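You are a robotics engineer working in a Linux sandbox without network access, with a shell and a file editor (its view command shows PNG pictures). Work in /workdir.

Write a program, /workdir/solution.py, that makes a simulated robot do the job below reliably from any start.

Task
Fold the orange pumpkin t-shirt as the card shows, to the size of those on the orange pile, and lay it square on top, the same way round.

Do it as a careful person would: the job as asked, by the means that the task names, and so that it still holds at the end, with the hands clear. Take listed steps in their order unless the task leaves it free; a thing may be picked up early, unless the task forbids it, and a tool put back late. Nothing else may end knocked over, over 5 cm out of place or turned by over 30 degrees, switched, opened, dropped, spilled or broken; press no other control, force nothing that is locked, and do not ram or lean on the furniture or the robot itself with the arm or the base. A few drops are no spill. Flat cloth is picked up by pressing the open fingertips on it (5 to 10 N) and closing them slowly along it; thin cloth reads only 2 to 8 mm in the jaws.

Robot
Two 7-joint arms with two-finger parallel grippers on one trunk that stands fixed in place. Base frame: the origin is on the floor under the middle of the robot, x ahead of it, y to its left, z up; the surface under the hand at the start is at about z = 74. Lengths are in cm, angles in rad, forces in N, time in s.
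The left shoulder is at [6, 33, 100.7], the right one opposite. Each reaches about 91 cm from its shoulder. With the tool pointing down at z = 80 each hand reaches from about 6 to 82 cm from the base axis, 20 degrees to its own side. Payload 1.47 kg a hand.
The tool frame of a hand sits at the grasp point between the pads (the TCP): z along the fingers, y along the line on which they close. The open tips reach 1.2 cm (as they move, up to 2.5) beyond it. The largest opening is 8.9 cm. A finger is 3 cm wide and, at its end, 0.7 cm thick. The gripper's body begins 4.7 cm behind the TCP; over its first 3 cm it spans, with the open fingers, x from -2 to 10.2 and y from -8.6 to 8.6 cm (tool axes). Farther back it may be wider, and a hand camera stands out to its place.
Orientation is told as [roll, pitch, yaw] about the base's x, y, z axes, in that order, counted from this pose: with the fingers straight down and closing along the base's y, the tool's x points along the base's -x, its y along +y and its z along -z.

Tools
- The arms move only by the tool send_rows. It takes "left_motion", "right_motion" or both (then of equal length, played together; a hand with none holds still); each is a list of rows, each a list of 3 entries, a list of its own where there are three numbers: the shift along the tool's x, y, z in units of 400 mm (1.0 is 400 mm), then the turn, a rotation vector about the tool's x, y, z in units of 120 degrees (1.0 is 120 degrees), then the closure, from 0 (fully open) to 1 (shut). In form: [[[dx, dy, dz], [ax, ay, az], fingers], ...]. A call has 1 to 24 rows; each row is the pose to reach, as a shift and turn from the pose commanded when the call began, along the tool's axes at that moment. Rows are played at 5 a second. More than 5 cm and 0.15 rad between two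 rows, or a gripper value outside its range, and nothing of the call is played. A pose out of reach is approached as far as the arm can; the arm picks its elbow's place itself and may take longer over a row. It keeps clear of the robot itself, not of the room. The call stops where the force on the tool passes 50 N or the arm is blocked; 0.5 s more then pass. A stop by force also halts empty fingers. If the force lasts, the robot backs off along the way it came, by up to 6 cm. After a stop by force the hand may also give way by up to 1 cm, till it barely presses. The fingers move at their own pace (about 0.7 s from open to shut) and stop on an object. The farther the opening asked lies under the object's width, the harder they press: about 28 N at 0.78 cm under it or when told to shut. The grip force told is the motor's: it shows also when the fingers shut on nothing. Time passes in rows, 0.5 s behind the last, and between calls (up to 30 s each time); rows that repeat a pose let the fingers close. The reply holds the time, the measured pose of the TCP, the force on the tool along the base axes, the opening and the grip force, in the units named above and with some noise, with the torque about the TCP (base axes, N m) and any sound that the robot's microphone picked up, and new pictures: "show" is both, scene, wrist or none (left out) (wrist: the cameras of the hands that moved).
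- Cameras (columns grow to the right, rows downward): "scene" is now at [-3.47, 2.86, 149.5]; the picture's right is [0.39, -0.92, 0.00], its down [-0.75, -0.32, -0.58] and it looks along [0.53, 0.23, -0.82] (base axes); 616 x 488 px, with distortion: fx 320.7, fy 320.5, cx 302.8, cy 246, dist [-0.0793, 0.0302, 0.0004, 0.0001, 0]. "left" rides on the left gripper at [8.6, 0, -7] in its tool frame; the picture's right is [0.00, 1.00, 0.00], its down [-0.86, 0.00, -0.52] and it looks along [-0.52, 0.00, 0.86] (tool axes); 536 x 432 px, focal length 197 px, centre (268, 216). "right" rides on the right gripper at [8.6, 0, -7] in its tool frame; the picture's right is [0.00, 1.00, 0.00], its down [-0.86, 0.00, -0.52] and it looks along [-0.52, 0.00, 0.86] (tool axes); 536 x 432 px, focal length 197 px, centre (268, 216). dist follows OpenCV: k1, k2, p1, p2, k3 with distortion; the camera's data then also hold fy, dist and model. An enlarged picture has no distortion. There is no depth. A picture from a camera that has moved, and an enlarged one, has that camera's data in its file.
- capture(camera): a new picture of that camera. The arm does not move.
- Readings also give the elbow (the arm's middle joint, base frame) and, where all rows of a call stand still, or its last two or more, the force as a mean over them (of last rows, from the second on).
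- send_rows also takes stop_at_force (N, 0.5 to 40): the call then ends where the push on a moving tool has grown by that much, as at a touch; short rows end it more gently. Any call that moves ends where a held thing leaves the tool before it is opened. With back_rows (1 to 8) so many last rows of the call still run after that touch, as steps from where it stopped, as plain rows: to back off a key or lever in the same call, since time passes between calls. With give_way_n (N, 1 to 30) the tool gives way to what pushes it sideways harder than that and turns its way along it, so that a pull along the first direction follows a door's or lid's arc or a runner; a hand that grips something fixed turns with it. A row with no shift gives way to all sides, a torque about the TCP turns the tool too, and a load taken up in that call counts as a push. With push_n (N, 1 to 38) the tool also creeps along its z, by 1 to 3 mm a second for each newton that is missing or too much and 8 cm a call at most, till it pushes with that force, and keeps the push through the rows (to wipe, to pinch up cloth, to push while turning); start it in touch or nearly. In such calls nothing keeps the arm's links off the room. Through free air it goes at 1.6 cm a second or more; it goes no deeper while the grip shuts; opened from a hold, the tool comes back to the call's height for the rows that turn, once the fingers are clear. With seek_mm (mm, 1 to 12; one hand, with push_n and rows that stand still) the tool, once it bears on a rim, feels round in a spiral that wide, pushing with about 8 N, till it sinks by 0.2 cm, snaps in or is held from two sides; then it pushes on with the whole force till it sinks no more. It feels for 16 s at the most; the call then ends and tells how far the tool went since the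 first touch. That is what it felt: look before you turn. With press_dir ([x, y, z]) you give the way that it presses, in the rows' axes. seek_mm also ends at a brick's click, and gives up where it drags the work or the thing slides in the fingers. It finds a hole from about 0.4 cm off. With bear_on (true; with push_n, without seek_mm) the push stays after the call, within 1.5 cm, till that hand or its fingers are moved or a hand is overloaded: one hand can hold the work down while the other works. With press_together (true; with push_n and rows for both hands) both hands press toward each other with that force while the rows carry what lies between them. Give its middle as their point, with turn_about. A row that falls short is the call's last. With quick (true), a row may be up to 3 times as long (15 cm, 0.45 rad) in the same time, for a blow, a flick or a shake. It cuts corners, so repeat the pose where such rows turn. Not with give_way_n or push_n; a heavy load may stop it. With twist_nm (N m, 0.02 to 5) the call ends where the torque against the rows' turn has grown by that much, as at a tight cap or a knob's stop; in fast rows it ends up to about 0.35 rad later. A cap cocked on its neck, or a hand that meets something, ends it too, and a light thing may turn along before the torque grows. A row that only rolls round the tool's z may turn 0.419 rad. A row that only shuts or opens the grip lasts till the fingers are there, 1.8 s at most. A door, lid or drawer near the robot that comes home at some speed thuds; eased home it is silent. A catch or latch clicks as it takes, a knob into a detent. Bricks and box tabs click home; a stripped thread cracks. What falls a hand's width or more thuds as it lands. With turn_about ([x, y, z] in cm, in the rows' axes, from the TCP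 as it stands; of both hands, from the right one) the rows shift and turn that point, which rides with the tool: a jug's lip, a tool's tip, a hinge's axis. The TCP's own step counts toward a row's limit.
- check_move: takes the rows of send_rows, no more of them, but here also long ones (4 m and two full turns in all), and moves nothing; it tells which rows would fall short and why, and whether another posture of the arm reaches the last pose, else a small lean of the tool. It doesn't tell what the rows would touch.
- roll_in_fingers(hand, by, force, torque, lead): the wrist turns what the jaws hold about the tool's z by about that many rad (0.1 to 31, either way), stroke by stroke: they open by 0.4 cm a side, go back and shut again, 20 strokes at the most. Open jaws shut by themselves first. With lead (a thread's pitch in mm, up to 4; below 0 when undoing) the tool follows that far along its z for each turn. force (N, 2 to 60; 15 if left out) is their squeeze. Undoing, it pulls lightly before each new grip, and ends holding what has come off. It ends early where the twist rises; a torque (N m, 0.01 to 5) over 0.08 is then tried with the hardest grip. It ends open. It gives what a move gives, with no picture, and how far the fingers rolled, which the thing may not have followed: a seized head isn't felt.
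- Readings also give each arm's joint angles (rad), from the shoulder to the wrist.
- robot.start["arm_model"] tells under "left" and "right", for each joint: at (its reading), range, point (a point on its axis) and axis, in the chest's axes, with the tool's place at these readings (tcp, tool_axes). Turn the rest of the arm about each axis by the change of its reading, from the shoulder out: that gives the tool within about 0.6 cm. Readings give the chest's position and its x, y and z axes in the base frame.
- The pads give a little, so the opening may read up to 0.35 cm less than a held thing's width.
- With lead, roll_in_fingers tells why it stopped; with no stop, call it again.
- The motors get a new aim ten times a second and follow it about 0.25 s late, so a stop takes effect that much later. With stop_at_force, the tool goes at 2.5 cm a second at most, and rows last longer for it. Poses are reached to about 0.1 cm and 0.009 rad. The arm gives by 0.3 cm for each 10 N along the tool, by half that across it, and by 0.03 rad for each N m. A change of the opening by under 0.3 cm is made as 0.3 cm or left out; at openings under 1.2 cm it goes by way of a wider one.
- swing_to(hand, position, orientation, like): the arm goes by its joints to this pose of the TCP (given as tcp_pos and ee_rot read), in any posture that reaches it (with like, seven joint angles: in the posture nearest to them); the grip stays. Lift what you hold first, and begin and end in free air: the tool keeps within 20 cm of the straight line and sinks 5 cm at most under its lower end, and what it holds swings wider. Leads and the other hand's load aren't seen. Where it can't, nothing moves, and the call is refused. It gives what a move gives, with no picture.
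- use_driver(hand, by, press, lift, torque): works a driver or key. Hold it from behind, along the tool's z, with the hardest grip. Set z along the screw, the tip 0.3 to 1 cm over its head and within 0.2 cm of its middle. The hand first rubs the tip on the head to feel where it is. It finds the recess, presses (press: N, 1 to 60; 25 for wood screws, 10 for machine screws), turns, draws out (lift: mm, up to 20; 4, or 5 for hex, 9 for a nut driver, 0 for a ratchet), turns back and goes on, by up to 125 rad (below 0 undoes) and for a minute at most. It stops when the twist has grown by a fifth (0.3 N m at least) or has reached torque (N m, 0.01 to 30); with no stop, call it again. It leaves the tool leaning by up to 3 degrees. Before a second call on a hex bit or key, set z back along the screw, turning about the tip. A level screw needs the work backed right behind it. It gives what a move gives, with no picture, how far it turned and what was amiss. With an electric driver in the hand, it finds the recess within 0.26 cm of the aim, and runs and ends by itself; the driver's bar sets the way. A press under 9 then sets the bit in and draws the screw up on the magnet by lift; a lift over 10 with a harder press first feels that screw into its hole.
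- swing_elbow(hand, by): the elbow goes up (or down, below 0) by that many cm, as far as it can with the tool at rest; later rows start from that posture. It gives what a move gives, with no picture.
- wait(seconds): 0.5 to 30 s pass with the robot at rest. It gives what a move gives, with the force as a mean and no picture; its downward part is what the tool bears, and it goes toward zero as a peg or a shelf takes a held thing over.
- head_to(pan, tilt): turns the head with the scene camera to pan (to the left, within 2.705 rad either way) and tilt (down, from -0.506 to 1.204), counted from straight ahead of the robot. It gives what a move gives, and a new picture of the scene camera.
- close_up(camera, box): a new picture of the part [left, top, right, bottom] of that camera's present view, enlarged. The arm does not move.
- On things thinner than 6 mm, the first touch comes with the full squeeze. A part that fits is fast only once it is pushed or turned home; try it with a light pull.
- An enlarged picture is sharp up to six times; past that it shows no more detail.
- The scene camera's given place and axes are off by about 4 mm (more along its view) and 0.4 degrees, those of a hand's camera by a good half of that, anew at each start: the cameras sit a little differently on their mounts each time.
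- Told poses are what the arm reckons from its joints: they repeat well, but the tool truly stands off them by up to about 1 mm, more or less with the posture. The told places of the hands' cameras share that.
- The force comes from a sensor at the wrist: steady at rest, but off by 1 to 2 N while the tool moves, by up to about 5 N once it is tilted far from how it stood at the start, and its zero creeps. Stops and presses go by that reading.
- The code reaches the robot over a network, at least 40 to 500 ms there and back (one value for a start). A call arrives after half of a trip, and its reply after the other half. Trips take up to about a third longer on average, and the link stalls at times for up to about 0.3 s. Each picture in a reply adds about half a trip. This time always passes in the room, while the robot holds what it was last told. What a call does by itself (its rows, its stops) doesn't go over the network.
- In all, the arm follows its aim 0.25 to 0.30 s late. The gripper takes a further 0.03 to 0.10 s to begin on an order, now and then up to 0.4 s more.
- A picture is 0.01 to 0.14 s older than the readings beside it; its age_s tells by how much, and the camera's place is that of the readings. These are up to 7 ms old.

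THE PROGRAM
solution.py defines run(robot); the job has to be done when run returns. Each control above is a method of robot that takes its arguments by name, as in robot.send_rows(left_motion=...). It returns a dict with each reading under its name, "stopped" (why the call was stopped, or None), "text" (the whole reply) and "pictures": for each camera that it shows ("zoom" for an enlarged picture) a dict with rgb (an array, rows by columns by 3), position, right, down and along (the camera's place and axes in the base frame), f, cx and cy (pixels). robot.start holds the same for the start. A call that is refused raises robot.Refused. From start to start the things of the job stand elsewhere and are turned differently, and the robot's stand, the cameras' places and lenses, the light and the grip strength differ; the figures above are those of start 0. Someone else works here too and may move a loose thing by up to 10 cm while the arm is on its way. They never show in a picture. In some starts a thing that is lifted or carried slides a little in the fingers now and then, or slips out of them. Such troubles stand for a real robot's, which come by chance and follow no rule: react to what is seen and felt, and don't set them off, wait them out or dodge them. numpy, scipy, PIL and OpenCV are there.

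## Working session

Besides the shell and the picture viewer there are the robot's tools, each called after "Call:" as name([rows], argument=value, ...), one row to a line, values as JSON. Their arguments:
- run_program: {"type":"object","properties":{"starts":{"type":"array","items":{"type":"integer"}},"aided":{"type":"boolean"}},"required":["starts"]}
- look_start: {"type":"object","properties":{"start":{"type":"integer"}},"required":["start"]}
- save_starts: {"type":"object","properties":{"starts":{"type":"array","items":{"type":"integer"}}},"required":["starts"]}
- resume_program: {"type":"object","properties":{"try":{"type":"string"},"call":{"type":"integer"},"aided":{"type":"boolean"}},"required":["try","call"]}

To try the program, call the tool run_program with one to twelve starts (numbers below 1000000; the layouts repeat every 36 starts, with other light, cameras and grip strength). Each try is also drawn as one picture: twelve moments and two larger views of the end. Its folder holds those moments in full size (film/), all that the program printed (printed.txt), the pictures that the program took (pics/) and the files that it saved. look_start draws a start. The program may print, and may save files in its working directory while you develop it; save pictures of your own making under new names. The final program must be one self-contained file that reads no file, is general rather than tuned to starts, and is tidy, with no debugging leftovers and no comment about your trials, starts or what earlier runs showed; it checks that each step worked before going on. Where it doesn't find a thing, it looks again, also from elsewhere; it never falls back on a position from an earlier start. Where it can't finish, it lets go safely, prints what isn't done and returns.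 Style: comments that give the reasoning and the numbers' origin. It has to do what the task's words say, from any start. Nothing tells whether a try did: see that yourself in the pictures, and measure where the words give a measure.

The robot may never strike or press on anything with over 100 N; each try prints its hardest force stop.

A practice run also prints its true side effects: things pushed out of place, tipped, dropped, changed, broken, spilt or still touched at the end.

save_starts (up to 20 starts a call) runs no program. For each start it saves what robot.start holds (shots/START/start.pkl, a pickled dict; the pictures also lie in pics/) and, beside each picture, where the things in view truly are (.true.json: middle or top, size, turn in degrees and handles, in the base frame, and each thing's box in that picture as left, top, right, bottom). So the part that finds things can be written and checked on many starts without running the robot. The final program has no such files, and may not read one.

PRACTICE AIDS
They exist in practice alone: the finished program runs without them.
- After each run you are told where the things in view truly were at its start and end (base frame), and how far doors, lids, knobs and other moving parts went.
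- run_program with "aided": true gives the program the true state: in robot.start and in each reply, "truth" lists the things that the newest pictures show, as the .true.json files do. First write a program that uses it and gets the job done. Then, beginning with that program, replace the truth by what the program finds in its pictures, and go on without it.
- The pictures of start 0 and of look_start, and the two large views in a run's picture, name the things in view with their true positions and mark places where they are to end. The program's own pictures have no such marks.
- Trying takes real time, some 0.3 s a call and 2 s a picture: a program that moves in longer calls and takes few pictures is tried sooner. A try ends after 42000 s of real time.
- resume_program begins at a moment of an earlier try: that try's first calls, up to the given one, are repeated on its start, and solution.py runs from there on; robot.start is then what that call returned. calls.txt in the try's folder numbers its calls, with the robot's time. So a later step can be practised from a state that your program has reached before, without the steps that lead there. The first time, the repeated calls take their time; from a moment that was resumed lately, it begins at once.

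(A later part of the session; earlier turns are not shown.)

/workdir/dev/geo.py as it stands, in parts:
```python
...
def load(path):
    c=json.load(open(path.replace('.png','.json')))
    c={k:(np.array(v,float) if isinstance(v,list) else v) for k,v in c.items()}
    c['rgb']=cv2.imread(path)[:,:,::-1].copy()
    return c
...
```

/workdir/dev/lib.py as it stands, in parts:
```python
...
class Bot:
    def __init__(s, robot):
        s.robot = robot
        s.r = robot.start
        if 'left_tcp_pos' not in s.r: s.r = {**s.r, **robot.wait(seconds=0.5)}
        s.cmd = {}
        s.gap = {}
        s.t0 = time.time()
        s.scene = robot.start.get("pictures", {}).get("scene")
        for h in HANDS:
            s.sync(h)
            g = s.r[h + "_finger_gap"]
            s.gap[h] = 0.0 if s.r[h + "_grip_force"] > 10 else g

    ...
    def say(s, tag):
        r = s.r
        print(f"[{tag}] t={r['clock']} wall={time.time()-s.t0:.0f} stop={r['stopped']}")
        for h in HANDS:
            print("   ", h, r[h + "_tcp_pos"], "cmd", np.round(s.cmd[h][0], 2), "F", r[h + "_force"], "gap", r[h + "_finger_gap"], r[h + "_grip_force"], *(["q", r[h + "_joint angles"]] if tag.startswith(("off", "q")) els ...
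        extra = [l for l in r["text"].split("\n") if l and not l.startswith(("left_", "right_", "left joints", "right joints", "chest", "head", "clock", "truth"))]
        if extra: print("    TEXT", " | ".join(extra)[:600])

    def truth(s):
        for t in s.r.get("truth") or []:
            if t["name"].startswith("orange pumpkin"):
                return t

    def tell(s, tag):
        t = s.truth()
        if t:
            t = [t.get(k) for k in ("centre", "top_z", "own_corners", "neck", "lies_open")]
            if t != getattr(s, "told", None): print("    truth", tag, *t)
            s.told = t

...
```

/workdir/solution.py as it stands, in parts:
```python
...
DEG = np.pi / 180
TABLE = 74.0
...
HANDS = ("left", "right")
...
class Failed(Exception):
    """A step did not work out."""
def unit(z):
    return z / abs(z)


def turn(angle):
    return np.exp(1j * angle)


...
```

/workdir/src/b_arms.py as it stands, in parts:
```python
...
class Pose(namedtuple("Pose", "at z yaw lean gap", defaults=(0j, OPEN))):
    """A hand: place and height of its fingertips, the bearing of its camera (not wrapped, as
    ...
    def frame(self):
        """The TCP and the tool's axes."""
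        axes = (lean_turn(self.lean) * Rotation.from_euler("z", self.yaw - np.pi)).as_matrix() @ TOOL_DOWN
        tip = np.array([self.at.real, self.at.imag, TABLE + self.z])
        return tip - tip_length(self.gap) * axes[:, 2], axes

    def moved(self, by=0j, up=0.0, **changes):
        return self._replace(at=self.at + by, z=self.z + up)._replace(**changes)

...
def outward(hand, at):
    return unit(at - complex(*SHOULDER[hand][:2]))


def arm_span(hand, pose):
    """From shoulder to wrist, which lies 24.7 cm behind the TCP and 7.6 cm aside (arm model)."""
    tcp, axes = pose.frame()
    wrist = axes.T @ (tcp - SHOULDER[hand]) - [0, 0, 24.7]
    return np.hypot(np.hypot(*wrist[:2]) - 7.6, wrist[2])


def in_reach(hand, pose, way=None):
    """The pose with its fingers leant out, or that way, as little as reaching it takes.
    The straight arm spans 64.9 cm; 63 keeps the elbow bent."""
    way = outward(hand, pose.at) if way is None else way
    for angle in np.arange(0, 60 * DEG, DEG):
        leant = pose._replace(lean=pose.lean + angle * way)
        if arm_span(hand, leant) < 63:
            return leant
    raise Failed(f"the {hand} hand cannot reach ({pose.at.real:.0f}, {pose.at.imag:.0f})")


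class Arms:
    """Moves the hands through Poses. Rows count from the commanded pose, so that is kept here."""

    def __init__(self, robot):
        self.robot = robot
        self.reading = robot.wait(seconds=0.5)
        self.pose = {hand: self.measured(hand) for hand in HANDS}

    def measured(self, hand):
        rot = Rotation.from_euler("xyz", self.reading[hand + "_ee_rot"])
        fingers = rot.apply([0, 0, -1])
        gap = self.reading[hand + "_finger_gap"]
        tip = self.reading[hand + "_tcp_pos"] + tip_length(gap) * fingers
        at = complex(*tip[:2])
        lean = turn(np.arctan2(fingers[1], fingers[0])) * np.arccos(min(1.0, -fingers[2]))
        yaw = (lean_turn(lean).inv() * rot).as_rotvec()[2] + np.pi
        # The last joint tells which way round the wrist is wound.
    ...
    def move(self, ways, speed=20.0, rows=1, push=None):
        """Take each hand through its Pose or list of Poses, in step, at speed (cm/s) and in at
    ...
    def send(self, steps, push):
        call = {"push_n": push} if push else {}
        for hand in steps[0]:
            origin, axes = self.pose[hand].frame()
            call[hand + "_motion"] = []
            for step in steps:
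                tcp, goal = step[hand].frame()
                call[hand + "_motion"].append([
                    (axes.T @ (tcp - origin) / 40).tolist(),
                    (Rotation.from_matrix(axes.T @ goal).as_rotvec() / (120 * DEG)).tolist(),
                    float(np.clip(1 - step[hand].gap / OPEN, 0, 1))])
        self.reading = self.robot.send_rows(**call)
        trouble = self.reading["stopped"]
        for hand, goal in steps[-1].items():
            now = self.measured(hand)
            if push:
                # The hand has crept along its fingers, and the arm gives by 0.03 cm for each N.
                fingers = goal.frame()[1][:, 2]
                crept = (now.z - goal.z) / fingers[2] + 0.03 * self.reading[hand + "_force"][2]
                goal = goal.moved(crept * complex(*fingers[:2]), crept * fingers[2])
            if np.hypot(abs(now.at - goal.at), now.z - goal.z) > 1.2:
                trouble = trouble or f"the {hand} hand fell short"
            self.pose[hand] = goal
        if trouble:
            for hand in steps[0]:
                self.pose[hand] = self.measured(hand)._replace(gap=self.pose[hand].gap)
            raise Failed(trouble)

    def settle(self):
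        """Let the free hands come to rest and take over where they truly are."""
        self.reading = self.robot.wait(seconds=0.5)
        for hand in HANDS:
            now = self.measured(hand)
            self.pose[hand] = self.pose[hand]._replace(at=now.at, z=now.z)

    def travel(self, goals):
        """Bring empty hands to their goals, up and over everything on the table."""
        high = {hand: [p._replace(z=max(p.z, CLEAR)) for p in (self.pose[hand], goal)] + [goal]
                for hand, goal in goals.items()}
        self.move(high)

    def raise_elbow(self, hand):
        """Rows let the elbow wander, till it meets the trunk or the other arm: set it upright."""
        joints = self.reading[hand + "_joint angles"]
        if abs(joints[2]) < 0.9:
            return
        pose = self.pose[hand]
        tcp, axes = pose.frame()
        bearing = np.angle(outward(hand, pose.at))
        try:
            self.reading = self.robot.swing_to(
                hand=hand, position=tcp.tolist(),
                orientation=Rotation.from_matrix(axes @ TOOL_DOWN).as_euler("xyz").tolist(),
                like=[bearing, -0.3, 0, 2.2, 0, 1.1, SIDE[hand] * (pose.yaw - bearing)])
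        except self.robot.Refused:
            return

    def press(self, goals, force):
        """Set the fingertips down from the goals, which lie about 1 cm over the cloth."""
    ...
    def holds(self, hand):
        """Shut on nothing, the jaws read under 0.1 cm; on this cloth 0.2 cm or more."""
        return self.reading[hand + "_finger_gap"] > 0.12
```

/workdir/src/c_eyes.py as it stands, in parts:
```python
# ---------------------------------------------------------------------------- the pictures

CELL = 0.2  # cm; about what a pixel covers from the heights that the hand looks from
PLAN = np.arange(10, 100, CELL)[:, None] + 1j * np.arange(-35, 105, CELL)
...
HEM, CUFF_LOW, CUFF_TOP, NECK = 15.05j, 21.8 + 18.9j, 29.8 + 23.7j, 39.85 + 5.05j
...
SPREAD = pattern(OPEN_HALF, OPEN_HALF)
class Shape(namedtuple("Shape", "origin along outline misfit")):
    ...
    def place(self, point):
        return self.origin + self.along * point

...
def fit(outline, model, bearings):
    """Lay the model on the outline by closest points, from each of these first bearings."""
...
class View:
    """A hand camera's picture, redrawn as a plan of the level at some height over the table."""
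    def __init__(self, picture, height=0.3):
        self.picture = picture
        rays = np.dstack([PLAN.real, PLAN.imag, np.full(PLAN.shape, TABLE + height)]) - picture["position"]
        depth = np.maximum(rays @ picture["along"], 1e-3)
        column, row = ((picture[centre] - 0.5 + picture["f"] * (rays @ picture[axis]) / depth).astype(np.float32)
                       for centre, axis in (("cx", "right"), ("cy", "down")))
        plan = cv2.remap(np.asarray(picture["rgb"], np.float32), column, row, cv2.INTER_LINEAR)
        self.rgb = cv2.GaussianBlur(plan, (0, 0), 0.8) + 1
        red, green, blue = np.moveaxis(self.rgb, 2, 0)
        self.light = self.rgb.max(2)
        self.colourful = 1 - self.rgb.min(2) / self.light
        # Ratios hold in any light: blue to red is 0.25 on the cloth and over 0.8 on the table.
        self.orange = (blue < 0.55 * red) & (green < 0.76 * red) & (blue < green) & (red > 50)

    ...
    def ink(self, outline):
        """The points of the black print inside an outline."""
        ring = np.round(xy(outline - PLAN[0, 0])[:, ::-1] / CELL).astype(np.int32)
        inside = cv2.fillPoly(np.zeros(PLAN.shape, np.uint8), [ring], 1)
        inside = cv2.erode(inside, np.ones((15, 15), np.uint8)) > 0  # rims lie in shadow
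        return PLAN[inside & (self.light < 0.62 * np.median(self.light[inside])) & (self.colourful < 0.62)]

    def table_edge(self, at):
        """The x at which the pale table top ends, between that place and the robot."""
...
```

View /tmp/a.png

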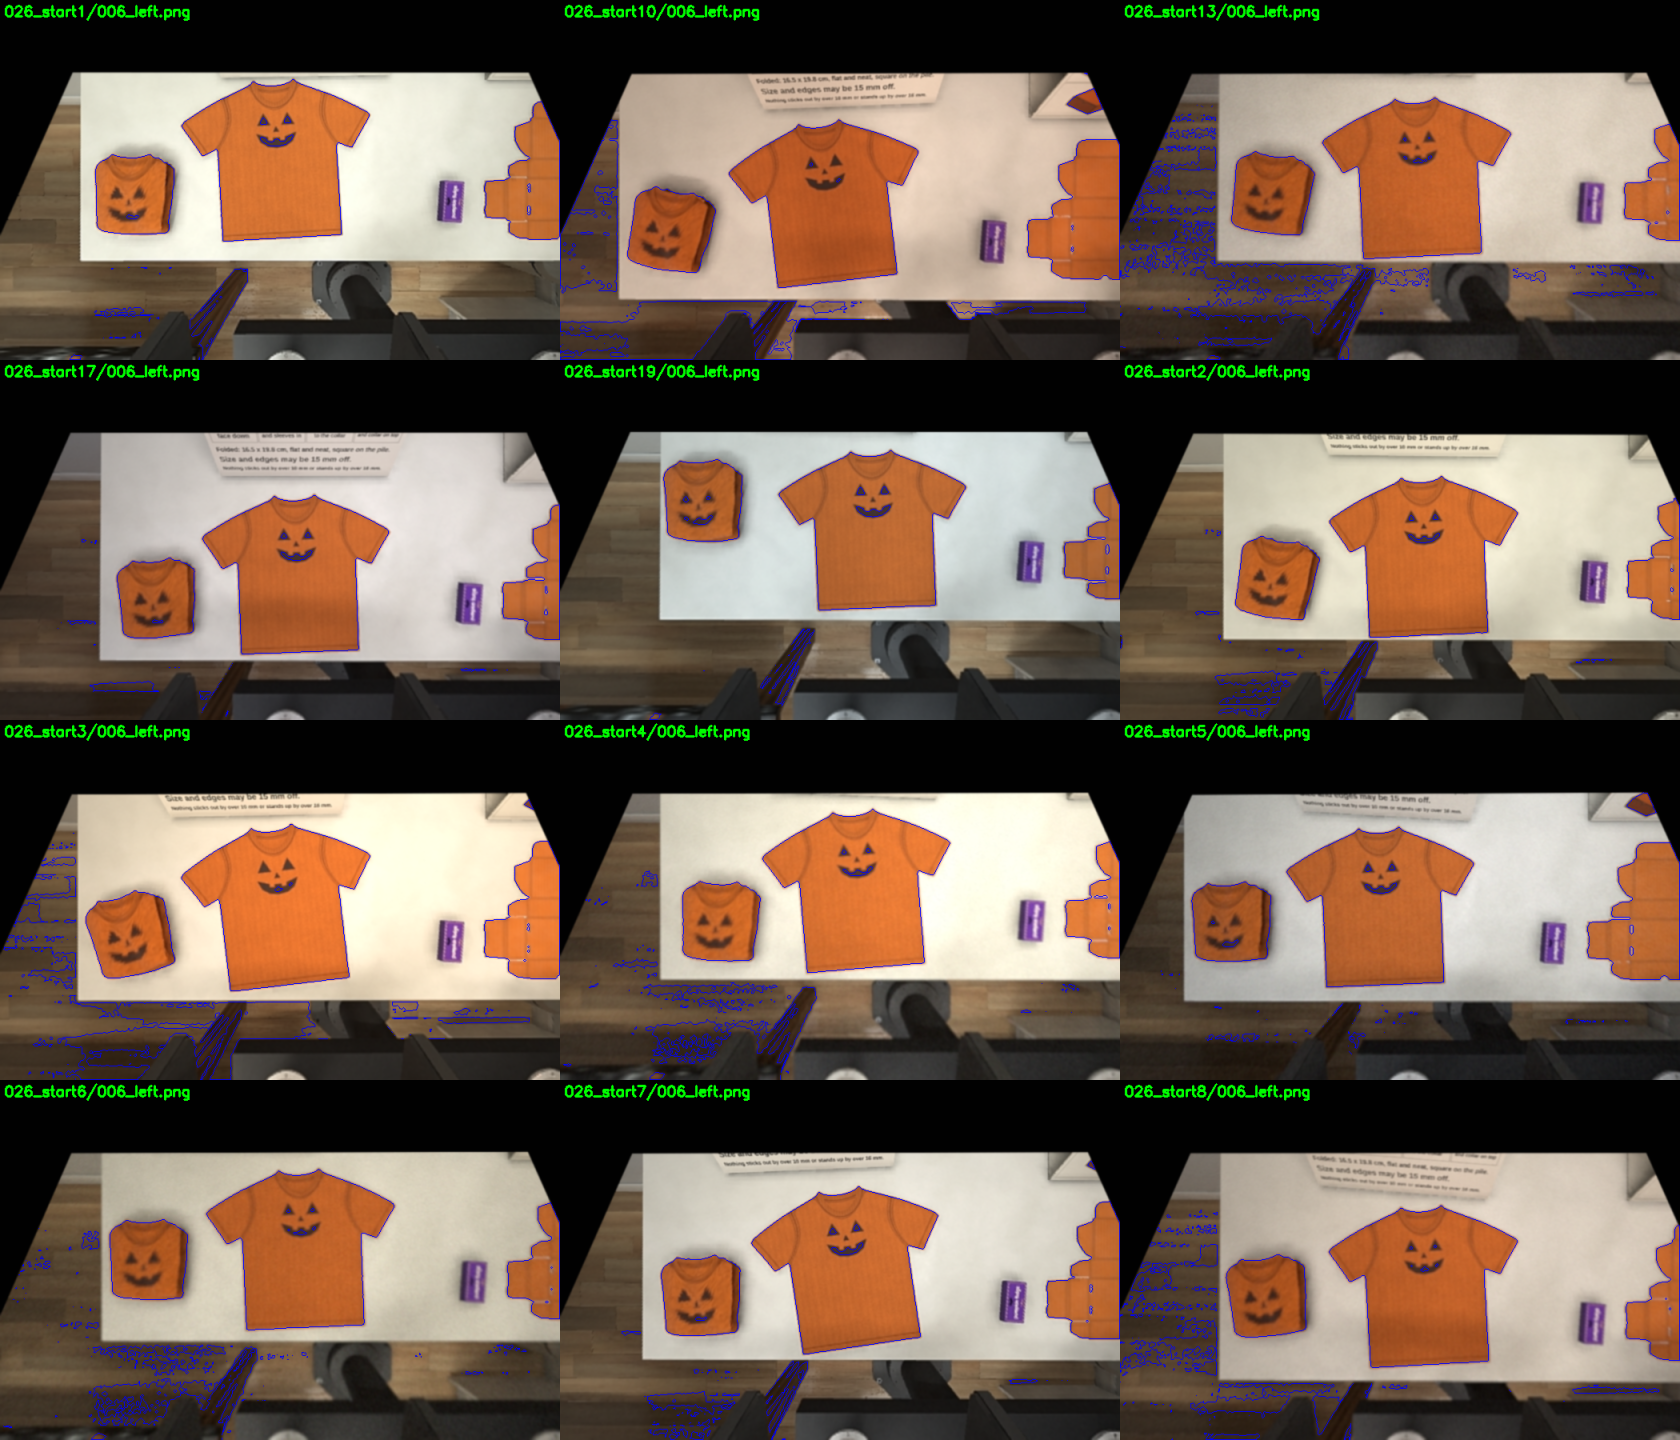

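```bash
cd /workdir
python3 - <<'EOF'
import re
p='src/c_eyes.py'; s=open(p).read()
s=s.replace("(blue < 0.55 * red) & (green < 0.76 * red)","(blue < 0.52 * red) & (green < 0.7 * red)")
open(p,'w').write(s)
p='src/b_arms.py'; s=open(p).read()
old=s[s.index("def in_reach"):s.index("class Arms")]
new='''def in_reach(hand, pose, way=None):
    """The pose with its fingers leant outward (or that way) or back, as little as reaching it
    takes. The arm spans 13.4 cm folded and 64.9 cm straight; it is kept off both ends."""
    way = outward(hand, pose.at) if way is None else way
    if arm_span(hand, pose) < 16:
        way = -way
    for angle in np.arange(0, 60 * DEG, DEG):
        leant = pose._replace(lean=pose.lean + angle * way)
        if 16 <= arm_span(hand, leant) <= 63:
            return leant
    raise Failed(f"the {hand} hand cannot reach ({pose.at.real:.0f}, {pose.at.imag:.0f})")


def look_pose(at, yaw, height):
    """The camera at that height over a place; leant so that the fingers hide little round it."""
    pose = Pose(at, height, yaw, 12 * DEG * turn(yaw))
    tcp, axes = pose.frame()
    camera = tcp + axes @ [8.6, 0, -7]
    return pose.moved(at - complex(*camera[:2]), TABLE + height - camera[2])


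def closing_along(way, about):
    """The yaw nearest to about at which the fingers close along that way."""
    return about + (np.angle(way) - about) % np.pi - np.pi / 2


'''
s=s.replace(old,new); open(p,'w').write(s)
EOF
cat > src/d_job.py <<'EOF'
# ---------------------------------------------------------------------------- the job

PARKED = Pose(35 - 24j, 20, 60 * DEG)  # the right hand, out of the left camera's way
# Lying nearly across the robot, the shirt has its hem by the right hand and its sleeves by the
# left one, and just fits between the table's edge and the card behind it.
LAID_ALONG = turn(68 * DEG)

Grip = namedtuple("Grip", "edge inward yaw bite lean", defaults=(2.0, 0j))


class Job:
    def __init__(self, robot):
        self.robot = robot
        self.arms = Arms(robot)
        self.edge = None  # x of the table's near edge
        self.limit = None  # y of the nearest thing to the right of the shirt
        self.shirt = None  # its Shape, as last seen

    def picture(self, hand="left"):
        return self.robot.capture(camera=hand)["pictures"][hand]

    def look(self, at, yaw, height):
        """A picture from over a place."""
        self.arms.travel({"left": look_pose(at, yaw, height), "right": PARKED})
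        for hand in HANDS:
            self.arms.raise_elbow(hand)
        self.arms.settle()
        return self.picture()

    def cloths(self, view, least):
        """Outlines of orange things on the table; the floor beyond it is nearly orange too."""
        return view.outlines(view.orange & (PLAN.real > self.edge), least)

    def survey(self):
        """Find the table's edge, the shirt and the room there is beside it."""
        for at in (55 + 30j, 48 + 15j, 62 + 45j):
            view = View(self.look(at, 0, 58))
            self.edge = view.table_edge(at)
            if self.edge is None:
                continue
            shapes = [fit(o, SPREAD, turn(np.arange(8) * 45 * DEG)) for o in self.cloths(view, 700)]
            self.shirt = min(shapes, key=lambda shape: shape.misfit, default=None)
            if self.shirt is None or self.shirt.misfit > 1.5:
                continue
            right = self.shirt.place(self.shirt.outline).imag.min()
            beside = (abs(PLAN.real - self.edge - 21) < 19) & (PLAN.imag < right - 1)
            things = view.outlines(beside & (view.colourful > 0.4) & (view.light > 40), 10)
            self.limit = max([right - 22] + [thing.imag.max() for thing in things])
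            return len(view.ink(self.shirt.place(self.shirt.outline))) * CELL ** 2 > 8
        raise Failed("no spread shirt is to be seen")

    def see_shirt(self, model, origin, along):
        """Look at the shirt, which should lie about there with about that outline."""
        middle = origin + along * model.mean()
        for shift, height in ((0, 46), (6 * along, 58)):
            view = View(self.look(middle + shift, np.angle(along), height), 0.6)
            outlines = [o for o in self.cloths(view, 200) if abs(o.mean() - middle) < 20]
            if outlines:
                self.shirt = fit(outlines[0], model, along * turn(np.array([-0.4, 0, 0.4])))
                return view
        raise Failed("the shirt is not to be seen")

    def pinch(self, grips):
        """Take edges of the cloth: one finger stands on it, bite from its edge, and stays there
        while the other one comes over the table from outside and sweeps the edge up against it."""
        outside = 0.9  # more than the pictures are off by
        arms = self.arms
        arms.press({hand: Pose(g.edge + g.inward * (g.bite - outside) / 2, 1.3, g.yaw, g.lean, g.bite + outside)
                    for hand, g in grips.items()}, 7)
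        arms.move({hand: arms.pose[hand].moved(g.inward * (arms.pose[hand].gap / 2 - 0.2), gap=0)
                   for hand, g in grips.items()}, rows=8, push=7)
        self.check_hold()

    def check_hold(self):
        for hand in HANDS:
            if not self.arms.holds(hand):
                raise Failed(f"the {hand} hand does not hold the shirt")

    def side_grips(self, side, cuff_part, bite):
        """Grips on the left (1) or right (-1) side: on the sleeve's cuff, and by the hem."""
        shirt = self.shirt

        def mirrored(point):
            return complex(point.real, side * point.imag)

        low = shirt.corner(mirrored(CUFF_LOW), mirrored(-1 + 0.5j), 2.5)
        top = shirt.corner(mirrored(CUFF_TOP), mirrored(0.25 + 1j))
        out = unit(top - low) * 1j * side
        corner = shirt.corner(mirrored(HEM), mirrored(-1 + 1j))
        points = {"left": (shirt.edge(low + cuff_part * (top - low), out), -out),
                  "right": (shirt.edge(corner + 2, side * 1j), -side * 1j)}
        return {hand: Grip(shirt.place(edge), shirt.along * inward,
                           closing_along(shirt.along * inward, np.angle(shirt.along)), bite)
                for hand, (edge, inward) in points.items()}

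    def flip(self):
        """Lift the shirt by its right side till it hangs, and lay it down toward the robot."""
        arms, first = self.arms, self.shirt.along
        grips = self.side_grips(-1, V["cuff"], V["bite"])
        self.pinch(grips)
        start = arms.pose["right"].at
        span = (arms.pose["left"].at - start) / first
        swing = np.angle(LAID_ALONG / first)
        near = 1j * LAID_ALONG
        origin = complex(self.edge + 15, self.limit + 7.5)

        def both(at, z, swung, rolled, lean):
            """The right hand there, and the left one where the shirt, turned so far, has its grip."""
            poses = {}
            for hand, grip in grips.items():
                offset = span if hand == "left" else 0j
                mirror = -2 * np.angle(grip.inward / (1j * first)) * rolled / 180
                poses[hand] = Pose(
                    at + first * turn(swing * swung) * complex(offset.real, offset.imag * np.cos(rolled * DEG)),
                    z - offset.imag * np.sin(rolled * DEG), grip.yaw + swing * swung + mirror, -near * lean * DEG, 0)
            return poses

        def over(v):
            return origin + LAID_ALONG * (2 + 1j * v)

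        self.carry([both(start, 2.2, 0, 20, 0), both(start + 3j * first, 10, 0.1, 60, 0),
                    both(0.55 * start + 0.45 * over(-24), 28, 0.7, 80, 25), both(over(-24), 37.5, 1, 90, 40)], 16)
        self.carry([both(over(-19), 33.5, 1, 92, 40), both(over(-5), 19.5, 1, 110, 30),
                    both(over(5.8), 8.7, 1, 140, 15), both(over(V["endv"]), V["endz"], 1, 180, V["tilt"])], 16)
        arms.move({hand: arms.pose[hand].moved(0.8 * near, gap=3) for hand in HANDS}, rows=3)
        arms.move({hand: arms.pose[hand].moved(4 * near, 0.5) for hand in HANDS}, 10)
        self.see_shirt(SPREAD, origin, LAID_ALONG)

    def carry(self, stations, speed):
        self.arms.move({hand: [station[hand] for station in stations] for hand in HANDS}, speed)
        self.check_hold()


EOF
cat > dev/hook.py <<'EOF'

# ---- dev hooks
import time as _time, traceback as _tb
_T0 = _time.time()
_LOG = open("log.txt", "w")
def log(*a):
    print(*a, file=_LOG, flush=True)
def c1(z):
    return f"({z.real:.1f},{z.imag:.1f})"
class Spy:
    def __init__(s, robot):
        s._r = robot; s.start = robot.start; s.Refused = robot.Refused; s.n = 0; s.told = None; s.truth = robot.start.get("truth")
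    def __getattr__(s, name):
        def call(**kw):
            s.n += 1
            who = [f.name for f in _tb.extract_stack() if f.filename.endswith("solution.py") and f.name not in ("call", "send", "move", "run")]
            try:
                r = getattr(s._r, name)(**kw)
            except s.Refused as e:
                log(s.n, name, who, "REFUSED", e); raise
            line = f"{s.n} {name} {'/'.join(who)} t={r.get('clock')} w={_time.time()-_T0:.0f}"
            if r.get("stopped"): line += " STOP " + r["stopped"]
            if "left_tcp_pos" in r:
                for h in HANDS:
                    if name == "send_rows" and h + "_motion" not in kw: continue
                    line += f"\n     {h[0]} {np.round(r[h+'_tcp_pos'],1).tolist()} F{r[h+'_force']} g{r[h+'_finger_gap']} q{np.round(r[h+'_joint angles'],1).tolist()}"
                extra = [l for l in r["text"].split("\n") if l and not l.startswith(("left_", "right_", "left joints", "right joints", "chest", "head", "clock", "truth"))]
                if extra: line += "\n     TEXT " + " | ".join(extra)[:400]
            if r.get("truth") and r.get("pictures"):
                s.truth = r["truth"]
                t = [[x.get(k) for k in ("centre", "top_z", "own_corners", "neck")] if x["name"].startswith("orange pump") else [x["centre"], x["yaw"]] for x in r["truth"] if "t-shirt" in x["name"]]
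                if t != s.told: line += f"\n     TRUTH {t}"
                s.told = t
            log(line)
            return r
        return call
def zoom(job, P, size=30, cam="scene"):
    P = np.array(P, float)
    if cam == "scene":
        if not hasattr(job, "scene"): job.scene = job.robot.start.get("pictures", {}).get("scene") or job.robot.capture(camera="scene")["pictures"]["scene"]
        c = job.scene; W, H = 616, 488
    else:
        p, R = job.arms.pose[cam].frame(); W, H = 536, 432
        c = dict(position=p + R @ [8.6, 0, -7], right=R @ [0, 1, 0], down=R @ [-.856, 0, -.517], along=R @ [-.517, 0, .856], f=197.2, cx=268, cy=216)
    d = P - c["position"]; z = d @ c["along"]
    u = c["cx"] + c["f"] * (d @ c["right"]) / z; v = c["cy"] + c["f"] * (d @ c["down"]) / z
    r = c["f"] * size / 2 / z
    try:
        job.robot.close_up(camera=cam, box=[int(max(0, u - r * W / H)), int(max(0, v - r)), int(min(W, u + r * W / H)), int(min(H, v + r))])
    except job.robot.Refused:
        pass
def which(robot):
    """the start number, from the first pose"""
    p = robot.start.get("left_tcp_pos", [0, 0, 0])
    return min(STARTS, key=lambda s: np.linalg.norm(np.subtract(STARTS[s], p)))
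EOF
python3 - <<'EOF'
import pickle
S={s:list(pickle.load(open(f'/workdir/shots/{s}/start.pkl','rb'))['left_tcp_pos']) for s in range(20)}
open('/workdir/dev/hook.py','a').write(f"STARTS = {S}\n")
EOF
cat > dev/t_flip.py <<'EOF'
V = {}
def run(robot):
    s = which(robot)
    robot = Spy(robot)
    V.update({1: dict(cuff=.75, bite=2.5, endv=12, endz=1.5, tilt=0), 10: dict(cuff=.5, bite=2, endv=12, endz=1.5, tilt=0),
              17: dict(cuff=.75, bite=2, endv=12, endz=4, tilt=0), 5: dict(cuff=.75, bite=2, endv=12.5, endz=3, tilt=25),
              19: dict(cuff=.6, bite=2, endv=12.5, endz=3, tilt=25), 3: dict(cuff=.6, bite=2, endv=12, endz=4, tilt=0)}[s])
    log(s, V)
    job = Job(robot)
    log("face up", job.survey(), job.edge, job.limit)
    job.flip()
    log(c1(job.shirt.origin), np.angle(job.shirt.along) / DEG, job.shirt.misfit)
    m = job.shirt.place(20); zoom(job, [m.real, m.imag, 74], 46, "left")
EOF
cat > dev/mk.sh <<'EOF'
#!/bin/bash
cd /workdir; cat src/*.py dev/hook.py dev/$1.py > solution.py; python3 -m py_compile solution.py
EOF
chmod +x dev/mk.sh; dev/mk.sh t_flip
```

```text
(no output)
```

Call:
run_program(starts=[1,3,5,10,17,19], aided=true)

```text
start 1: the program ran to its end; ended at 42 s after 17 calls; force stops 0; side effects: none; picture: runs/027_start1/film.png
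truly, at the start (base frame, cm): orange pumpkin t-shirt middle [60.7, 35.1, 74.2], its own corners (two of the hem, then the upper outer ends) [[39.4, 49.0, 74.2], [41.1, 18.9, 74.2], [72.0, 12.7, 74.3], [69.5, 58.7, 74.3]], the middle of its top edge [78.7, 36.1, 74.2], 100% lying open; fudge bar middle [49.5, -7.5, 75.1], turned -4.0 degrees; orange treat box left inner wall middle [50.0, -19.2, 74.1], turned to 0.0 degrees (shut 90.0, open 0.0); folded pumpkin t-shirt middle [51.5, 70.1, 77.0], turned -90.0 degrees; orange treat box left wall top middle [50.0, -21.9, 74.1], turned to 0.0 degrees (shut 90.0, open 0.0); folded pumpkin t-shirt middle [51.0, 69.3, 75.0], turned -93.0 degrees; orange treat box left outer wall middle [50.0, -24.7, 74.1], turned to -0.0 degrees (shut 90.0, open 0.0); orange treat box left front ear middle [42.4, -25.3, 74.1], turned to -0.0 degrees (shut 90.0, open 0.0); orange treat box left back ear middle [57.6, -25.3, 74.1], turned to 0.0 degrees (shut 90.0, open 0.0)
truly, at the end (base frame, cm): orange pumpkin t-shirt middle [54.6, 19.5, 74.7], its own corners (two of the hem, then the upper outer ends) [[61.7, -2.4, 74.2], [35.9, 6.4, 74.9], [39.4, 37.5, 74.5], [76.1, 22.2, 74.3]], the middle of its top edge [62.6, 31.8, 74.2], 86% lying open; orange treat box left front ear middle [42.4, -25.3, 74.1], turned to -0.0 degrees (shut 90.0, open 0.0); orange treat box front wall middle [42.3, -36.0, 74.1], turned to 0.0 degrees (shut 90.0, open 0.0); orange treat box left outer wall middle [50.0, -24.7, 74.1], turned to -0.0 degrees (shut 90.0, open 0.0); orange treat box left wall top middle [50.0, -21.9, 74.1], turned to 0.0 degrees (shut 90.0, open 0.0); orange treat box left inner wall middle [50.0, -19.2, 74.1], turned to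 0.0 degrees (shut 90.0, open 0.0); orange treat box middle [50.0, -36.0, 74.1], turned -90.0 degrees; fudge bar middle [49.5, -7.5, 75.1], turned -4.0 degrees; orange treat box left back ear middle [57.6, -25.3, 74.1], turned to 0.0 degrees (shut 90.0, open 0.0); orange treat box right front ear middle [42.4, -46.8, 74.1], turned to -0.0 degrees (shut 90.0, open 0.0); orange treat box back wall middle [57.7, -36.0, 74.1], turned to -0.0 degrees (shut 90.0, open 0.0); orange treat box right outer wall middle [50.0, -47.3, 74.1], turned to -0.0 degrees (shut 90.0, open 0.0); orange treat box right wall top middle [50.0, -50.1, 74.1], turned to 0.0 degrees (shut 90.0, open 0.0); orange treat box left lid wing middle [65.4, -26.6, 74.1], turned to 0.0 degrees (shut 90.0, open 0.0); orange treat box right back ear middle [57.6, -46.8, 74.1], turned to 0.0 degrees (shut 90.0, open 0.0); orange treat box right inner wall middle [50.0, -52.8, 74.1], turned to 0.0 degrees (shut 90.0, open 0.0)
truly, parts that move: orange treat box left inner wall turns from 90 (shut) to 0 (open) degrees: 0 at the start, 0 to 0 on the way, 0 at the end; orange treat box left wall top turns from 90 (shut) to 0 (open) degrees: 0 at the start, 0 to 0 on the way, 0 at the end; orange treat box left outer wall turns from 90 (shut) to 0 (open) degrees: -0 at the start, -0 to -0 on the way, -0 at the end; orange treat box left front ear turns from 90 (shut) to 0 (open) degrees: -0 at the start, -0 to -0 on the way, -0 at the end; orange treat box left back ear turns from 90 (shut) to 0 (open) degrees: 0 at the start, 0 to 0 on the way, 0 at the end; orange treat box front wall turns from 90 (shut) to 0 (open) degrees: 0 at the start, 0 to 0 on the way, 0 at the end; orange treat box back wall turns from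 90 (shut) to 0 (open) degrees: -0 at the start, -0 to -0 on the way, -0 at the end; orange treat box right front ear turns from 90 (shut) to 0 (open) degrees: -0 at the start, -0 to -0 on the way, -0 at the end

start 3: the program ran to its end; ended at 34 s after 16 calls; force stops 0; side effects: none; picture: runs/027_start3/film.png
truly, at the start (base frame, cm): orange pumpkin t-shirt middle [53.9, 34.5, 74.2], its own corners (two of the hem, then the upper outer ends) [[31.7, 47.0, 74.2], [35.3, 17.1, 74.2], [66.6, 12.8, 74.3], [61.2, 58.5, 74.3]], the middle of its top edge [71.8, 36.6, 74.2], 100% lying open; fudge bar middle [44.5, -7.5, 75.1], turned -4.0 degrees; folded pumpkin t-shirt middle [46.4, 70.5, 77.0], turned -74.0 degrees; orange treat box left inner wall middle [45.0, -19.2, 74.1], turned to 0.0 degrees (shut 90.0, open 0.0); folded pumpkin t-shirt middle [46.0, 70.0, 75.0], turned -76.0 degrees; orange treat box left wall top middle [45.0, -21.9, 74.1], turned to 0.0 degrees (shut 90.0, open 0.0); orange treat box left outer wall middle [45.0, -24.7, 74.1], turned to -0.0 degrees (shut 90.0, open 0.0); orange treat box left back ear middle [52.6, -25.2, 74.1], turned to 0.0 degrees (shut 90.0, open 0.0); orange treat box left front ear middle [37.4, -25.2, 74.1], turned to -0.0 degrees (shut 90.0, open 0.0)
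truly, at the end (base frame, cm): orange pumpkin t-shirt middle [49.6, 19.7, 74.5], its own corners (two of the hem, then the upper outer ends) [[57.1, -3.4, 74.2], [31.4, 5.4, 75.5], [33.7, 37.3, 74.6], [71.3, 21.2, 74.6]], the middle of its top edge [57.4, 34.1, 74.2], 93% lying open; orange treat box left front ear middle [37.4, -25.2, 74.1], turned to -0.0 degrees (shut 90.0, open 0.0); orange treat box left outer wall middle [45.0, -24.7, 74.1], turned to -0.0 degrees (shut 90.0, open 0.0); orange treat box left wall top middle [45.0, -21.9, 74.1], turned to 0.0 degrees (shut 90.0, open 0.0); orange treat box left inner wall middle [45.0, -19.2, 74.1], turned to 0.0 degrees (shut 90.0, open 0.0); orange treat box front wall middle [37.3, -36.0, 74.1], turned to 0.0 degrees (shut 90.0, open 0.0); orange treat box middle [45.0, -36.0, 74.1], turned -90.0 degrees; orange treat box left back ear middle [52.6, -25.2, 74.1], turned to 0.0 degrees (shut 90.0, open 0.0); fudge bar middle [44.5, -7.5, 75.1], turned -4.0 degrees; orange treat box back wall middle [52.7, -36.0, 74.1], turned to -0.0 degrees (shut 90.0, open 0.0); orange treat box right front ear middle [37.4, -46.8, 74.1], turned to -0.0 degrees (shut 90.0, open 0.0); orange treat box right outer wall middle [45.0, -47.3, 74.1], turned to -0.0 degrees (shut 90.0, open 0.0); orange treat box left lid wing middle [60.4, -26.5, 74.1], turned to 0.0 degrees (shut 90.0, open 0.0); orange treat box right wall top middle [45.0, -50.1, 74.1], turned to 0.0 degrees (shut 90.0, open 0.0); orange treat box lid middle [60.2, -36.0, 74.1], turned to -0.0 degrees (shut 90.0, open 0.0); orange treat box right back ear middle [52.6, -46.8, 74.1], turned to 0.0 degrees (shut 90.0, open 0.0)
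truly, parts that move: orange treat box left inner wall turns from 90 (shut) to 0 (open) degrees: 0 at the start, 0 to 0 on the way, 0 at the end; orange treat box left wall top turns from 90 (shut) to 0 (open) degrees: 0 at the start, 0 to 0 on the way, 0 at the end; orange treat box left outer wall turns from 90 (shut) to 0 (open) degrees: -0 at the start, -0 to -0 on the way, -0 at the end; orange treat box left back ear turns from 90 (shut) to 0 (open) degrees: 0 at the start, 0 to 0 on the way, 0 at the end; orange treat box left front ear turns from 90 (shut) to 0 (open) degrees: -0 at the start, -0 to -0 on the way, -0 at the end; orange treat box front wall turns from 90 (shut) to 0 (open) degrees: 0 at the start, 0 to 0 on the way, 0 at the end; orange treat box back wall turns from 90 (shut) to 0 (open) degrees: -0 at the start, -0 to -0 on the way, -0 at the end; orange treat box left lid wing turns from 90 (shut) to 0 (open) degrees: 0 at the start, 0 to 0 on the way, 0 at the end

start 5: the program ran to its end; ended at 38 s after 16 calls; force stops 0; side effects: none; picture: runs/027_start5/film.png
truly, at the start (base frame, cm): orange pumpkin t-shirt middle [54.1, 39.8, 74.2], its own corners (two of the hem, then the upper outer ends) [[33.0, 54.0, 74.2], [34.2, 23.9, 74.2], [65.1, 17.2, 74.3], [63.2, 63.2, 74.3]], the middle of its top edge [72.1, 40.6, 74.2], 100% lying open; fudge bar middle [44.5, -2.5, 75.1], turned -4.0 degrees; orange treat box left inner wall middle [45.0, -14.2, 74.1], turned to 0.0 degrees (shut 90.0, open 0.0); orange treat box left wall top middle [45.0, -16.9, 74.1], turned to 0.0 degrees (shut 90.0, open 0.0); orange treat box left outer wall middle [45.0, -19.7, 74.1], turned to -0.0 degrees (shut 90.0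, open 0.0); orange treat box left back ear middle [52.6, -20.3, 74.1], turned to 0.0 degrees (shut 90.0, open 0.0); orange treat box left front ear middle [37.4, -20.3, 74.1], turned to -0.0 degrees (shut 90.0, open 0.0); orange treat box left lid wing middle [60.4, -21.6, 74.1], turned to 0.0 degrees (shut 90.0, open 0.0); folded pumpkin t-shirt middle [49.9, 76.4, 77.0], turned -88.0 degrees; folded pumpkin t-shirt middle [49.4, 75.7, 75.0], turned -90.0 degrees
truly, at the end (base frame, cm): orange pumpkin t-shirt middle [51.3, 23.4, 74.8], its own corners (two of the hem, then the upper outer ends) [[57.3, 0.9, 74.2], [31.4, 12.0, 74.9], [37.0, 42.4, 74.1], [70.7, 18.3, 74.1]], the middle of its top edge [56.0, 34.9, 74.3], 83% lying open; orange treat box left front ear middle [37.4, -20.3, 74.1], turned to -0.0 degrees (shut 90.0, open 0.0); orange treat box front wall middle [37.3, -31.0, 74.1], turned to 0.0 degrees (shut 90.0, open 0.0); orange treat box left outer wall middle [45.0, -19.7, 74.1], turned to -0.0 degrees (shut 90.0, open 0.0); orange treat box middle [45.0, -31.0, 74.1], turned -90.0 degrees; orange treat box left wall top middle [45.0, -16.9, 74.1], turned to 0.0 degrees (shut 90.0, open 0.0); orange treat box left inner wall middle [45.0, -14.2, 74.1], turned to 0.0 degrees (shut 90.0, open 0.0); orange treat box right front ear middle [37.4, -41.8, 74.1], turned to -0.0 degrees (shut 90.0, open 0.0); orange treat box left back ear middle [52.6, -20.3, 74.1], turned to 0.0 degrees (shut 90.0, open 0.0); orange treat box back wall middle [52.7, -31.0, 74.1], turned to -0.0 degrees (shut 90.0, open 0.0); orange treat box right outer wall middle [45.0, -42.3, 74.1], turned to -0.0 degrees (shut 90.0, open 0.0); fudge bar middle [44.5, -2.5,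 75.1], turned -4.0 degrees; orange treat box right wall top middle [45.0, -45.1, 74.1], turned to 0.0 degrees (shut 90.0, open 0.0); orange treat box right back ear middle [52.6, -41.8, 74.1], turned to 0.0 degrees (shut 90.0, open 0.0); orange treat box left lid wing middle [60.4, -21.6, 74.1], turned to 0.0 degrees (shut 90.0, open 0.0); orange treat box right inner wall middle [45.0, -47.8, 74.1], turned to 0.0 degrees (shut 90.0, open 0.0)
truly, parts that move: orange treat box left inner wall turns from 90 (shut) to 0 (open) degrees: 0 at the start, 0 to 0 on the way, 0 at the end; orange treat box left wall top turns from 90 (shut) to 0 (open) degrees: 0 at the start, 0 to 0 on the way, 0 at the end; orange treat box left outer wall turns from 90 (shut) to 0 (open) degrees: -0 at the start, -0 to -0 on the way, -0 at the end; orange treat box left back ear turns from 90 (shut) to 0 (open) degrees: 0 at the start, 0 to 0 on the way, 0 at the end; orange treat box left front ear turns from 90 (shut) to 0 (open) degrees: -0 at the start, -0 to -0 on the way, -0 at the end; orange treat box left lid wing turns from 90 (shut) to 0 (open) degrees: 0 at the start, 0 to 0 on the way, 0 at the end; orange treat box front wall turns from 90 (shut) to 0 (open) degrees: 0 at the start, 0 to 0 on the way, 0 at the end; orange treat box back wall turns from 90 (shut) to 0 (open) degrees: -0 at the start, -0 to -0 on the way, -0 at the end

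start 10: the program crashed; ended at 25 s after 9 calls; force stops 0; side effects: costume tee is still touched; picture: runs/027_start10/film.png
truly, at the start (base frame, cm): orange pumpkin t-shirt middle [49.6, 37.8, 74.2], its own corners (two of the hem, then the upper outer ends) [[27.4, 50.3, 74.2], [31.0, 20.4, 74.2], [62.4, 16.2, 74.3], [56.8, 61.9, 74.3]], the middle of its top edge [67.5, 40.0, 74.2], 100% lying open; fudge bar middle [39.5, -2.5, 75.1], turned -4.0 degrees; folded pumpkin t-shirt middle [42.5, 75.5, 77.0], turned -100.0 degrees; folded pumpkin t-shirt middle [41.7, 74.9, 75.0], turned -103.0 degrees; orange treat box left inner wall middle [40.0, -14.2, 74.1], turned to 0.0 degrees (shut 90.0, open 0.0); orange treat box left wall top middle [40.0, -16.9, 74.1], turned to 0.0 degrees (shut 90.0, open 0.0); orange treat box left outer wall middle [40.0, -19.7, 74.1], turned to -0.0 degrees (shut 90.0, open 0.0); orange treat box left front ear middle [32.4, -20.3, 74.1], turned to -0.0 degrees (shut 90.0, open 0.0); orange treat box left back ear middle [47.6, -20.3, 74.1], turned to 0.0 degrees (shut 90.0, open 0.0)
truly, at the end (base frame, cm): orange pumpkin t-shirt middle [69.0, 13.8, 98.1], its own corners (two of the hem, then the upper outer ends) [[67.1, -3.7, 83.9], [62.0, -3.7, 111.3], [72.5, 24.7, 118.5], [69.0, 20.9, 75.6]], the middle of its top edge [79.7, 20.2, 96.5], 19% lying open; folding card middle [82.2, 33.0, 87.3], turned -88.0 degrees; fudge bar middle [39.5, -2.5, 75.1], turned -4.0 degrees; orange treat box left lid wing middle [55.4, -21.6, 74.1], turned to 0.0 degrees (shut 90.0, open 0.0)
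truly, parts that move: orange treat box left inner wall turns from 90 (shut) to 0 (open) degrees: 0 at the start, 0 to 0 on the way, 0 at the end; orange treat box left wall top turns from 90 (shut) to 0 (open) degrees: 0 at the start, 0 to 0 on the way, 0 at the end; orange treat box left outer wall turns from 90 (shut) to 0 (open) degrees: -0 at the start, -0 to -0 on the way, -0 at the end; orange treat box left front ear turns from 90 (shut) to 0 (open) degrees: -0 at the start, -0 to -0 on the way, -0 at the end; orange treat box left back ear turns from 90 (shut) to 0 (open) degrees: 0 at the start, 0 to 0 on the way, 0 at the end; orange treat box front wall turns from 90 (shut) to 0 (open) degrees: 0 at the start, 0 to 0 on the way, 0 at the end; orange treat box back wall turns from 90 (shut) to 0 (open) degrees: -0 at the start, -0 to -0 on the way, -0 at the end; orange treat box left lid wing turns from 90 (shut) to 0 (open) degrees: 0 at the start, 0 to 0 on the way, 0 at the end
Traceback (most recent call last):
  File "solution.py", line 519, in run
    job.flip()
    ~~~~~~~~^^
  File "solution.py", line 440, in flip
    self.carry([both(start, 2.2, 0, 20, 0), both(start + 3j * first, 10, 0.1, 60, 0),
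    ~~~~~~~~~~^^^^^^^^^^^^^^^^^^^^^^^^^^^^^^^^^^^^^^^^^^^^^^^^^^^^^^^^^^^^^^^^^^^^^^^
  File "solution.py", line 450, in carry
    self.check_hold()
    ~~~~~~~~~~~~~~~^^
  File "solution.py", line 396, in check_hold
    raise Failed(f"the {hand} hand does not hold the shirt")
<run_path>.Failed: the right hand does not hold the shirt

start 17: the program ran to its end; ended at 37 s after 17 calls; force stops 0; side effects: none; picture: runs/027_start17/film.png
truly, at the start (base frame, cm): orange pumpkin t-shirt middle [47.2, 30.2, 74.2], its own corners (two of the hem, then the upper outer ends) [[26.1, 44.4, 74.2], [27.3, 14.4, 74.2], [58.2, 7.6, 74.3], [56.4, 53.6, 74.3]], the middle of its top edge [65.2, 30.9, 74.2], 100% lying open; folded pumpkin t-shirt middle [40.9, 64.5, 77.0], turned -85.0 degrees; folded pumpkin t-shirt middle [40.4, 63.9, 75.0], turned -88.0 degrees; fudge bar middle [39.5, -12.5, 75.1], turned -4.0 degrees; orange treat box left inner wall middle [40.0, -24.2, 74.1], turned to 0.0 degrees (shut 90.0, open 0.0); orange treat box left wall top middle [40.0, -26.9, 74.1], turned to 0.0 degrees (shut 90.0, open 0.0)
truly, at the end (base frame, cm): orange pumpkin t-shirt middle [44.3, 15.0, 74.6], its own corners (two of the hem, then the upper outer ends) [[51.6, -7.6, 74.2], [25.4, 2.6, 75.3], [29.9, 33.6, 74.7], [65.2, 18.2, 74.4]], the middle of its top edge [43.6, 26.9, 74.4], 83% lying open; orange treat box left inner wall middle [40.0, -24.2, 74.1], turned to 0.0 degrees (shut 90.0, open 0.0); orange treat box left wall top middle [40.0, -26.9, 74.1], turned to 0.0 degrees (shut 90.0, open 0.0); orange treat box left front ear middle [32.4, -30.3, 74.1], turned to -0.0 degrees (shut 90.0, open 0.0); orange treat box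 left outer wall middle [40.0, -29.7, 74.1], turned to -0.0 degrees (shut 90.0, open 0.0); fudge bar middle [39.5, -12.5, 75.1], turned -4.0 degrees; orange treat box left back ear middle [47.6, -30.3, 74.1], turned to 0.0 degrees (shut 90.0, open 0.0); orange treat box front wall middle [32.3, -41.0, 74.1], turned to 0.0 degrees (shut 90.0, open 0.0); orange treat box middle [40.0, -41.0, 74.1], turned -90.0 degrees; orange treat box back wall middle [47.7, -41.0, 74.1], turned to -0.0 degrees (shut 90.0, open 0.0); orange treat box left lid wing middle [55.4, -31.6, 74.1], turned to 0.0 degrees (shut 90.0, open 0.0); orange treat box lid middle [55.2, -41.0, 74.1], turned to -0.0 degrees (shut 90.0, open 0.0); orange treat box right front ear middle [32.4, -51.8, 74.1], turned to -0.0 degrees (shut 90.0, open 0.0); orange treat box right outer wall middle [40.0, -52.3, 74.1], turned to -0.0 degrees (shut 90.0, open 0.0); orange treat box right back ear middle [47.6, -51.8, 74.1], turned to 0.0 degrees (shut 90.0, open 0.0); orange treat box tuck flap middle [62.4, -41.0, 74.1], turned to -0.0 degrees (shut 90.0, open 0.0)
truly, parts that move: orange treat box left inner wall turns from 90 (shut) to 0 (open) degrees: 0 at the start, 0 to 0 on the way, 0 at the end; orange treat box left wall top turns from 90 (shut) to 0 (open) degrees: 0 at the start, 0 to 0 on the way, 0 at the end; orange treat box left outer wall turns from 90 (shut) to 0 (open) degrees: -0 at the start, -0 to -0 on the way, -0 at the end; orange treat box left front ear turns from 90 (shut) to 0 (open) degrees: -0 at the start, -0 to -0 on the way, -0 at the end; orange treat box left back ear turns from 90 (shut) to 0 (open) degrees: 0 at the start, 0 to 0 on the way, 0 at the end; orange treat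 box front wall turns from 90 (shut) to 0 (open) degrees: 0 at the start, 0 to 0 on the way, 0 at the end; orange treat box left lid wing turns from 90 (shut) to 0 (open) degrees: 0 at the start, 0 to 0 on the way, 0 at the end; orange treat box back wall turns from 90 (shut) to 0 (open) degrees: -0 at the start, -0 to -0 on the way, -0 at the end

start 19: the program ran to its end; ended at 37 s after 17 calls; force stops 0; side effects: none; picture: runs/027_start19/film.png
truly, at the start (base frame, cm): orange pumpkin t-shirt middle [58.0, 26.2, 74.2], its own corners (two of the hem, then the upper outer ends) [[36.8, 40.3, 74.2], [38.2, 10.2, 74.2], [69.1, 3.7, 74.3], [67.0, 49.7, 74.3]], the middle of its top edge [76.0, 27.1, 74.2], 100% lying open; fudge bar middle [49.5, -12.5, 75.1], turned -4.0 degrees; folded pumpkin t-shirt middle [64.1, 68.0, 77.0], turned -87.0 degrees; folded pumpkin t-shirt middle [63.6, 67.3, 75.0], turned -90.0 degrees
truly, at the end (base frame, cm): orange pumpkin t-shirt middle [55.1, 15.1, 74.7], its own corners (two of the hem, then the upper outer ends) [[62.8, -6.5, 74.2], [35.5, 2.3, 75.2], [40.1, 33.7, 74.7], [74.1, 14.0, 74.1]], the middle of its top edge [62.4, 24.6, 74.2], 81% lying open; orange treat box left front ear middle [42.4, -30.2, 74.1], turned to -0.0 degrees (shut 90.0, open 0.0); orange treat box left inner wall middle [50.0, -24.2, 74.1], turned to 0.0 degrees (shut 90.0, open 0.0); orange treat box left wall top middle [50.0, -26.9, 74.1], turned to 0.0 degrees (shut 90.0, open 0.0); orange treat box left outer wall middle [50.0, -29.7, 74.1], turned to -0.0 degrees (shut 90.0, open 0.0); fudge bar middle [49.5, -12.5, 75.1], turned -4.0 degrees; orange treat box front wall middle [42.3, -41.0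, 74.1], turned to 0.0 degrees (shut 90.0, open 0.0); orange treat box middle [50.0, -41.0, 74.1], turned -90.0 degrees; orange treat box left back ear middle [57.6, -30.2, 74.1], turned to 0.0 degrees (shut 90.0, open 0.0); orange treat box back wall middle [57.7, -41.0, 74.1], turned to -0.0 degrees (shut 90.0, open 0.0); orange treat box right front ear middle [42.4, -51.8, 74.1], turned to -0.0 degrees (shut 90.0, open 0.0); orange treat box left lid wing middle [65.4, -31.5, 74.1], turned to 0.0 degrees (shut 90.0, open 0.0); orange treat box right outer wall middle [50.0, -52.3, 74.1], turned to -0.0 degrees (shut 90.0, open 0.0); orange treat box right wall top middle [50.0, -55.1, 74.1], turned to 0.0 degrees (shut 90.0, open 0.0); orange treat box lid middle [65.2, -41.0, 74.1], turned to -0.0 degrees (shut 90.0, open 0.0); orange treat box right back ear middle [57.6, -51.8, 74.1], turned to 0.0 degrees (shut 90.0, open 0.0)
truly, parts that move: orange treat box left front ear turns from 90 (shut) to 0 (open) degrees: -0 at the start, -0 to -0 on the way, -0 at the end; orange treat box left inner wall turns from 90 (shut) to 0 (open) degrees: 0 at the start, 0 to 0 on the way, 0 at the end; orange treat box left wall top turns from 90 (shut) to 0 (open) degrees: 0 at the start, 0 to 0 on the way, 0 at the end; orange treat box left outer wall turns from 90 (shut) to 0 (open) degrees: -0 at the start, -0 to -0 on the way, -0 at the end; orange treat box front wall turns from 90 (shut) to 0 (open) degrees: 0 at the start, 0 to 0 on the way, 0 at the end; orange treat box left back ear turns from 90 (shut) to 0 (open) degrees: 0 at the start, 0 to 0 on the way, 0 at the end; orange treat box back wall turns from 90 (shut) to 0 (open) degrees: -0 at the start,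 -0 to -0 on the way, -0 at the end; orange treat box left lid wing turns from 90 (shut) to 0 (open) degrees: 0 at the start, 0 to 0 on the way, 0 at the end
```

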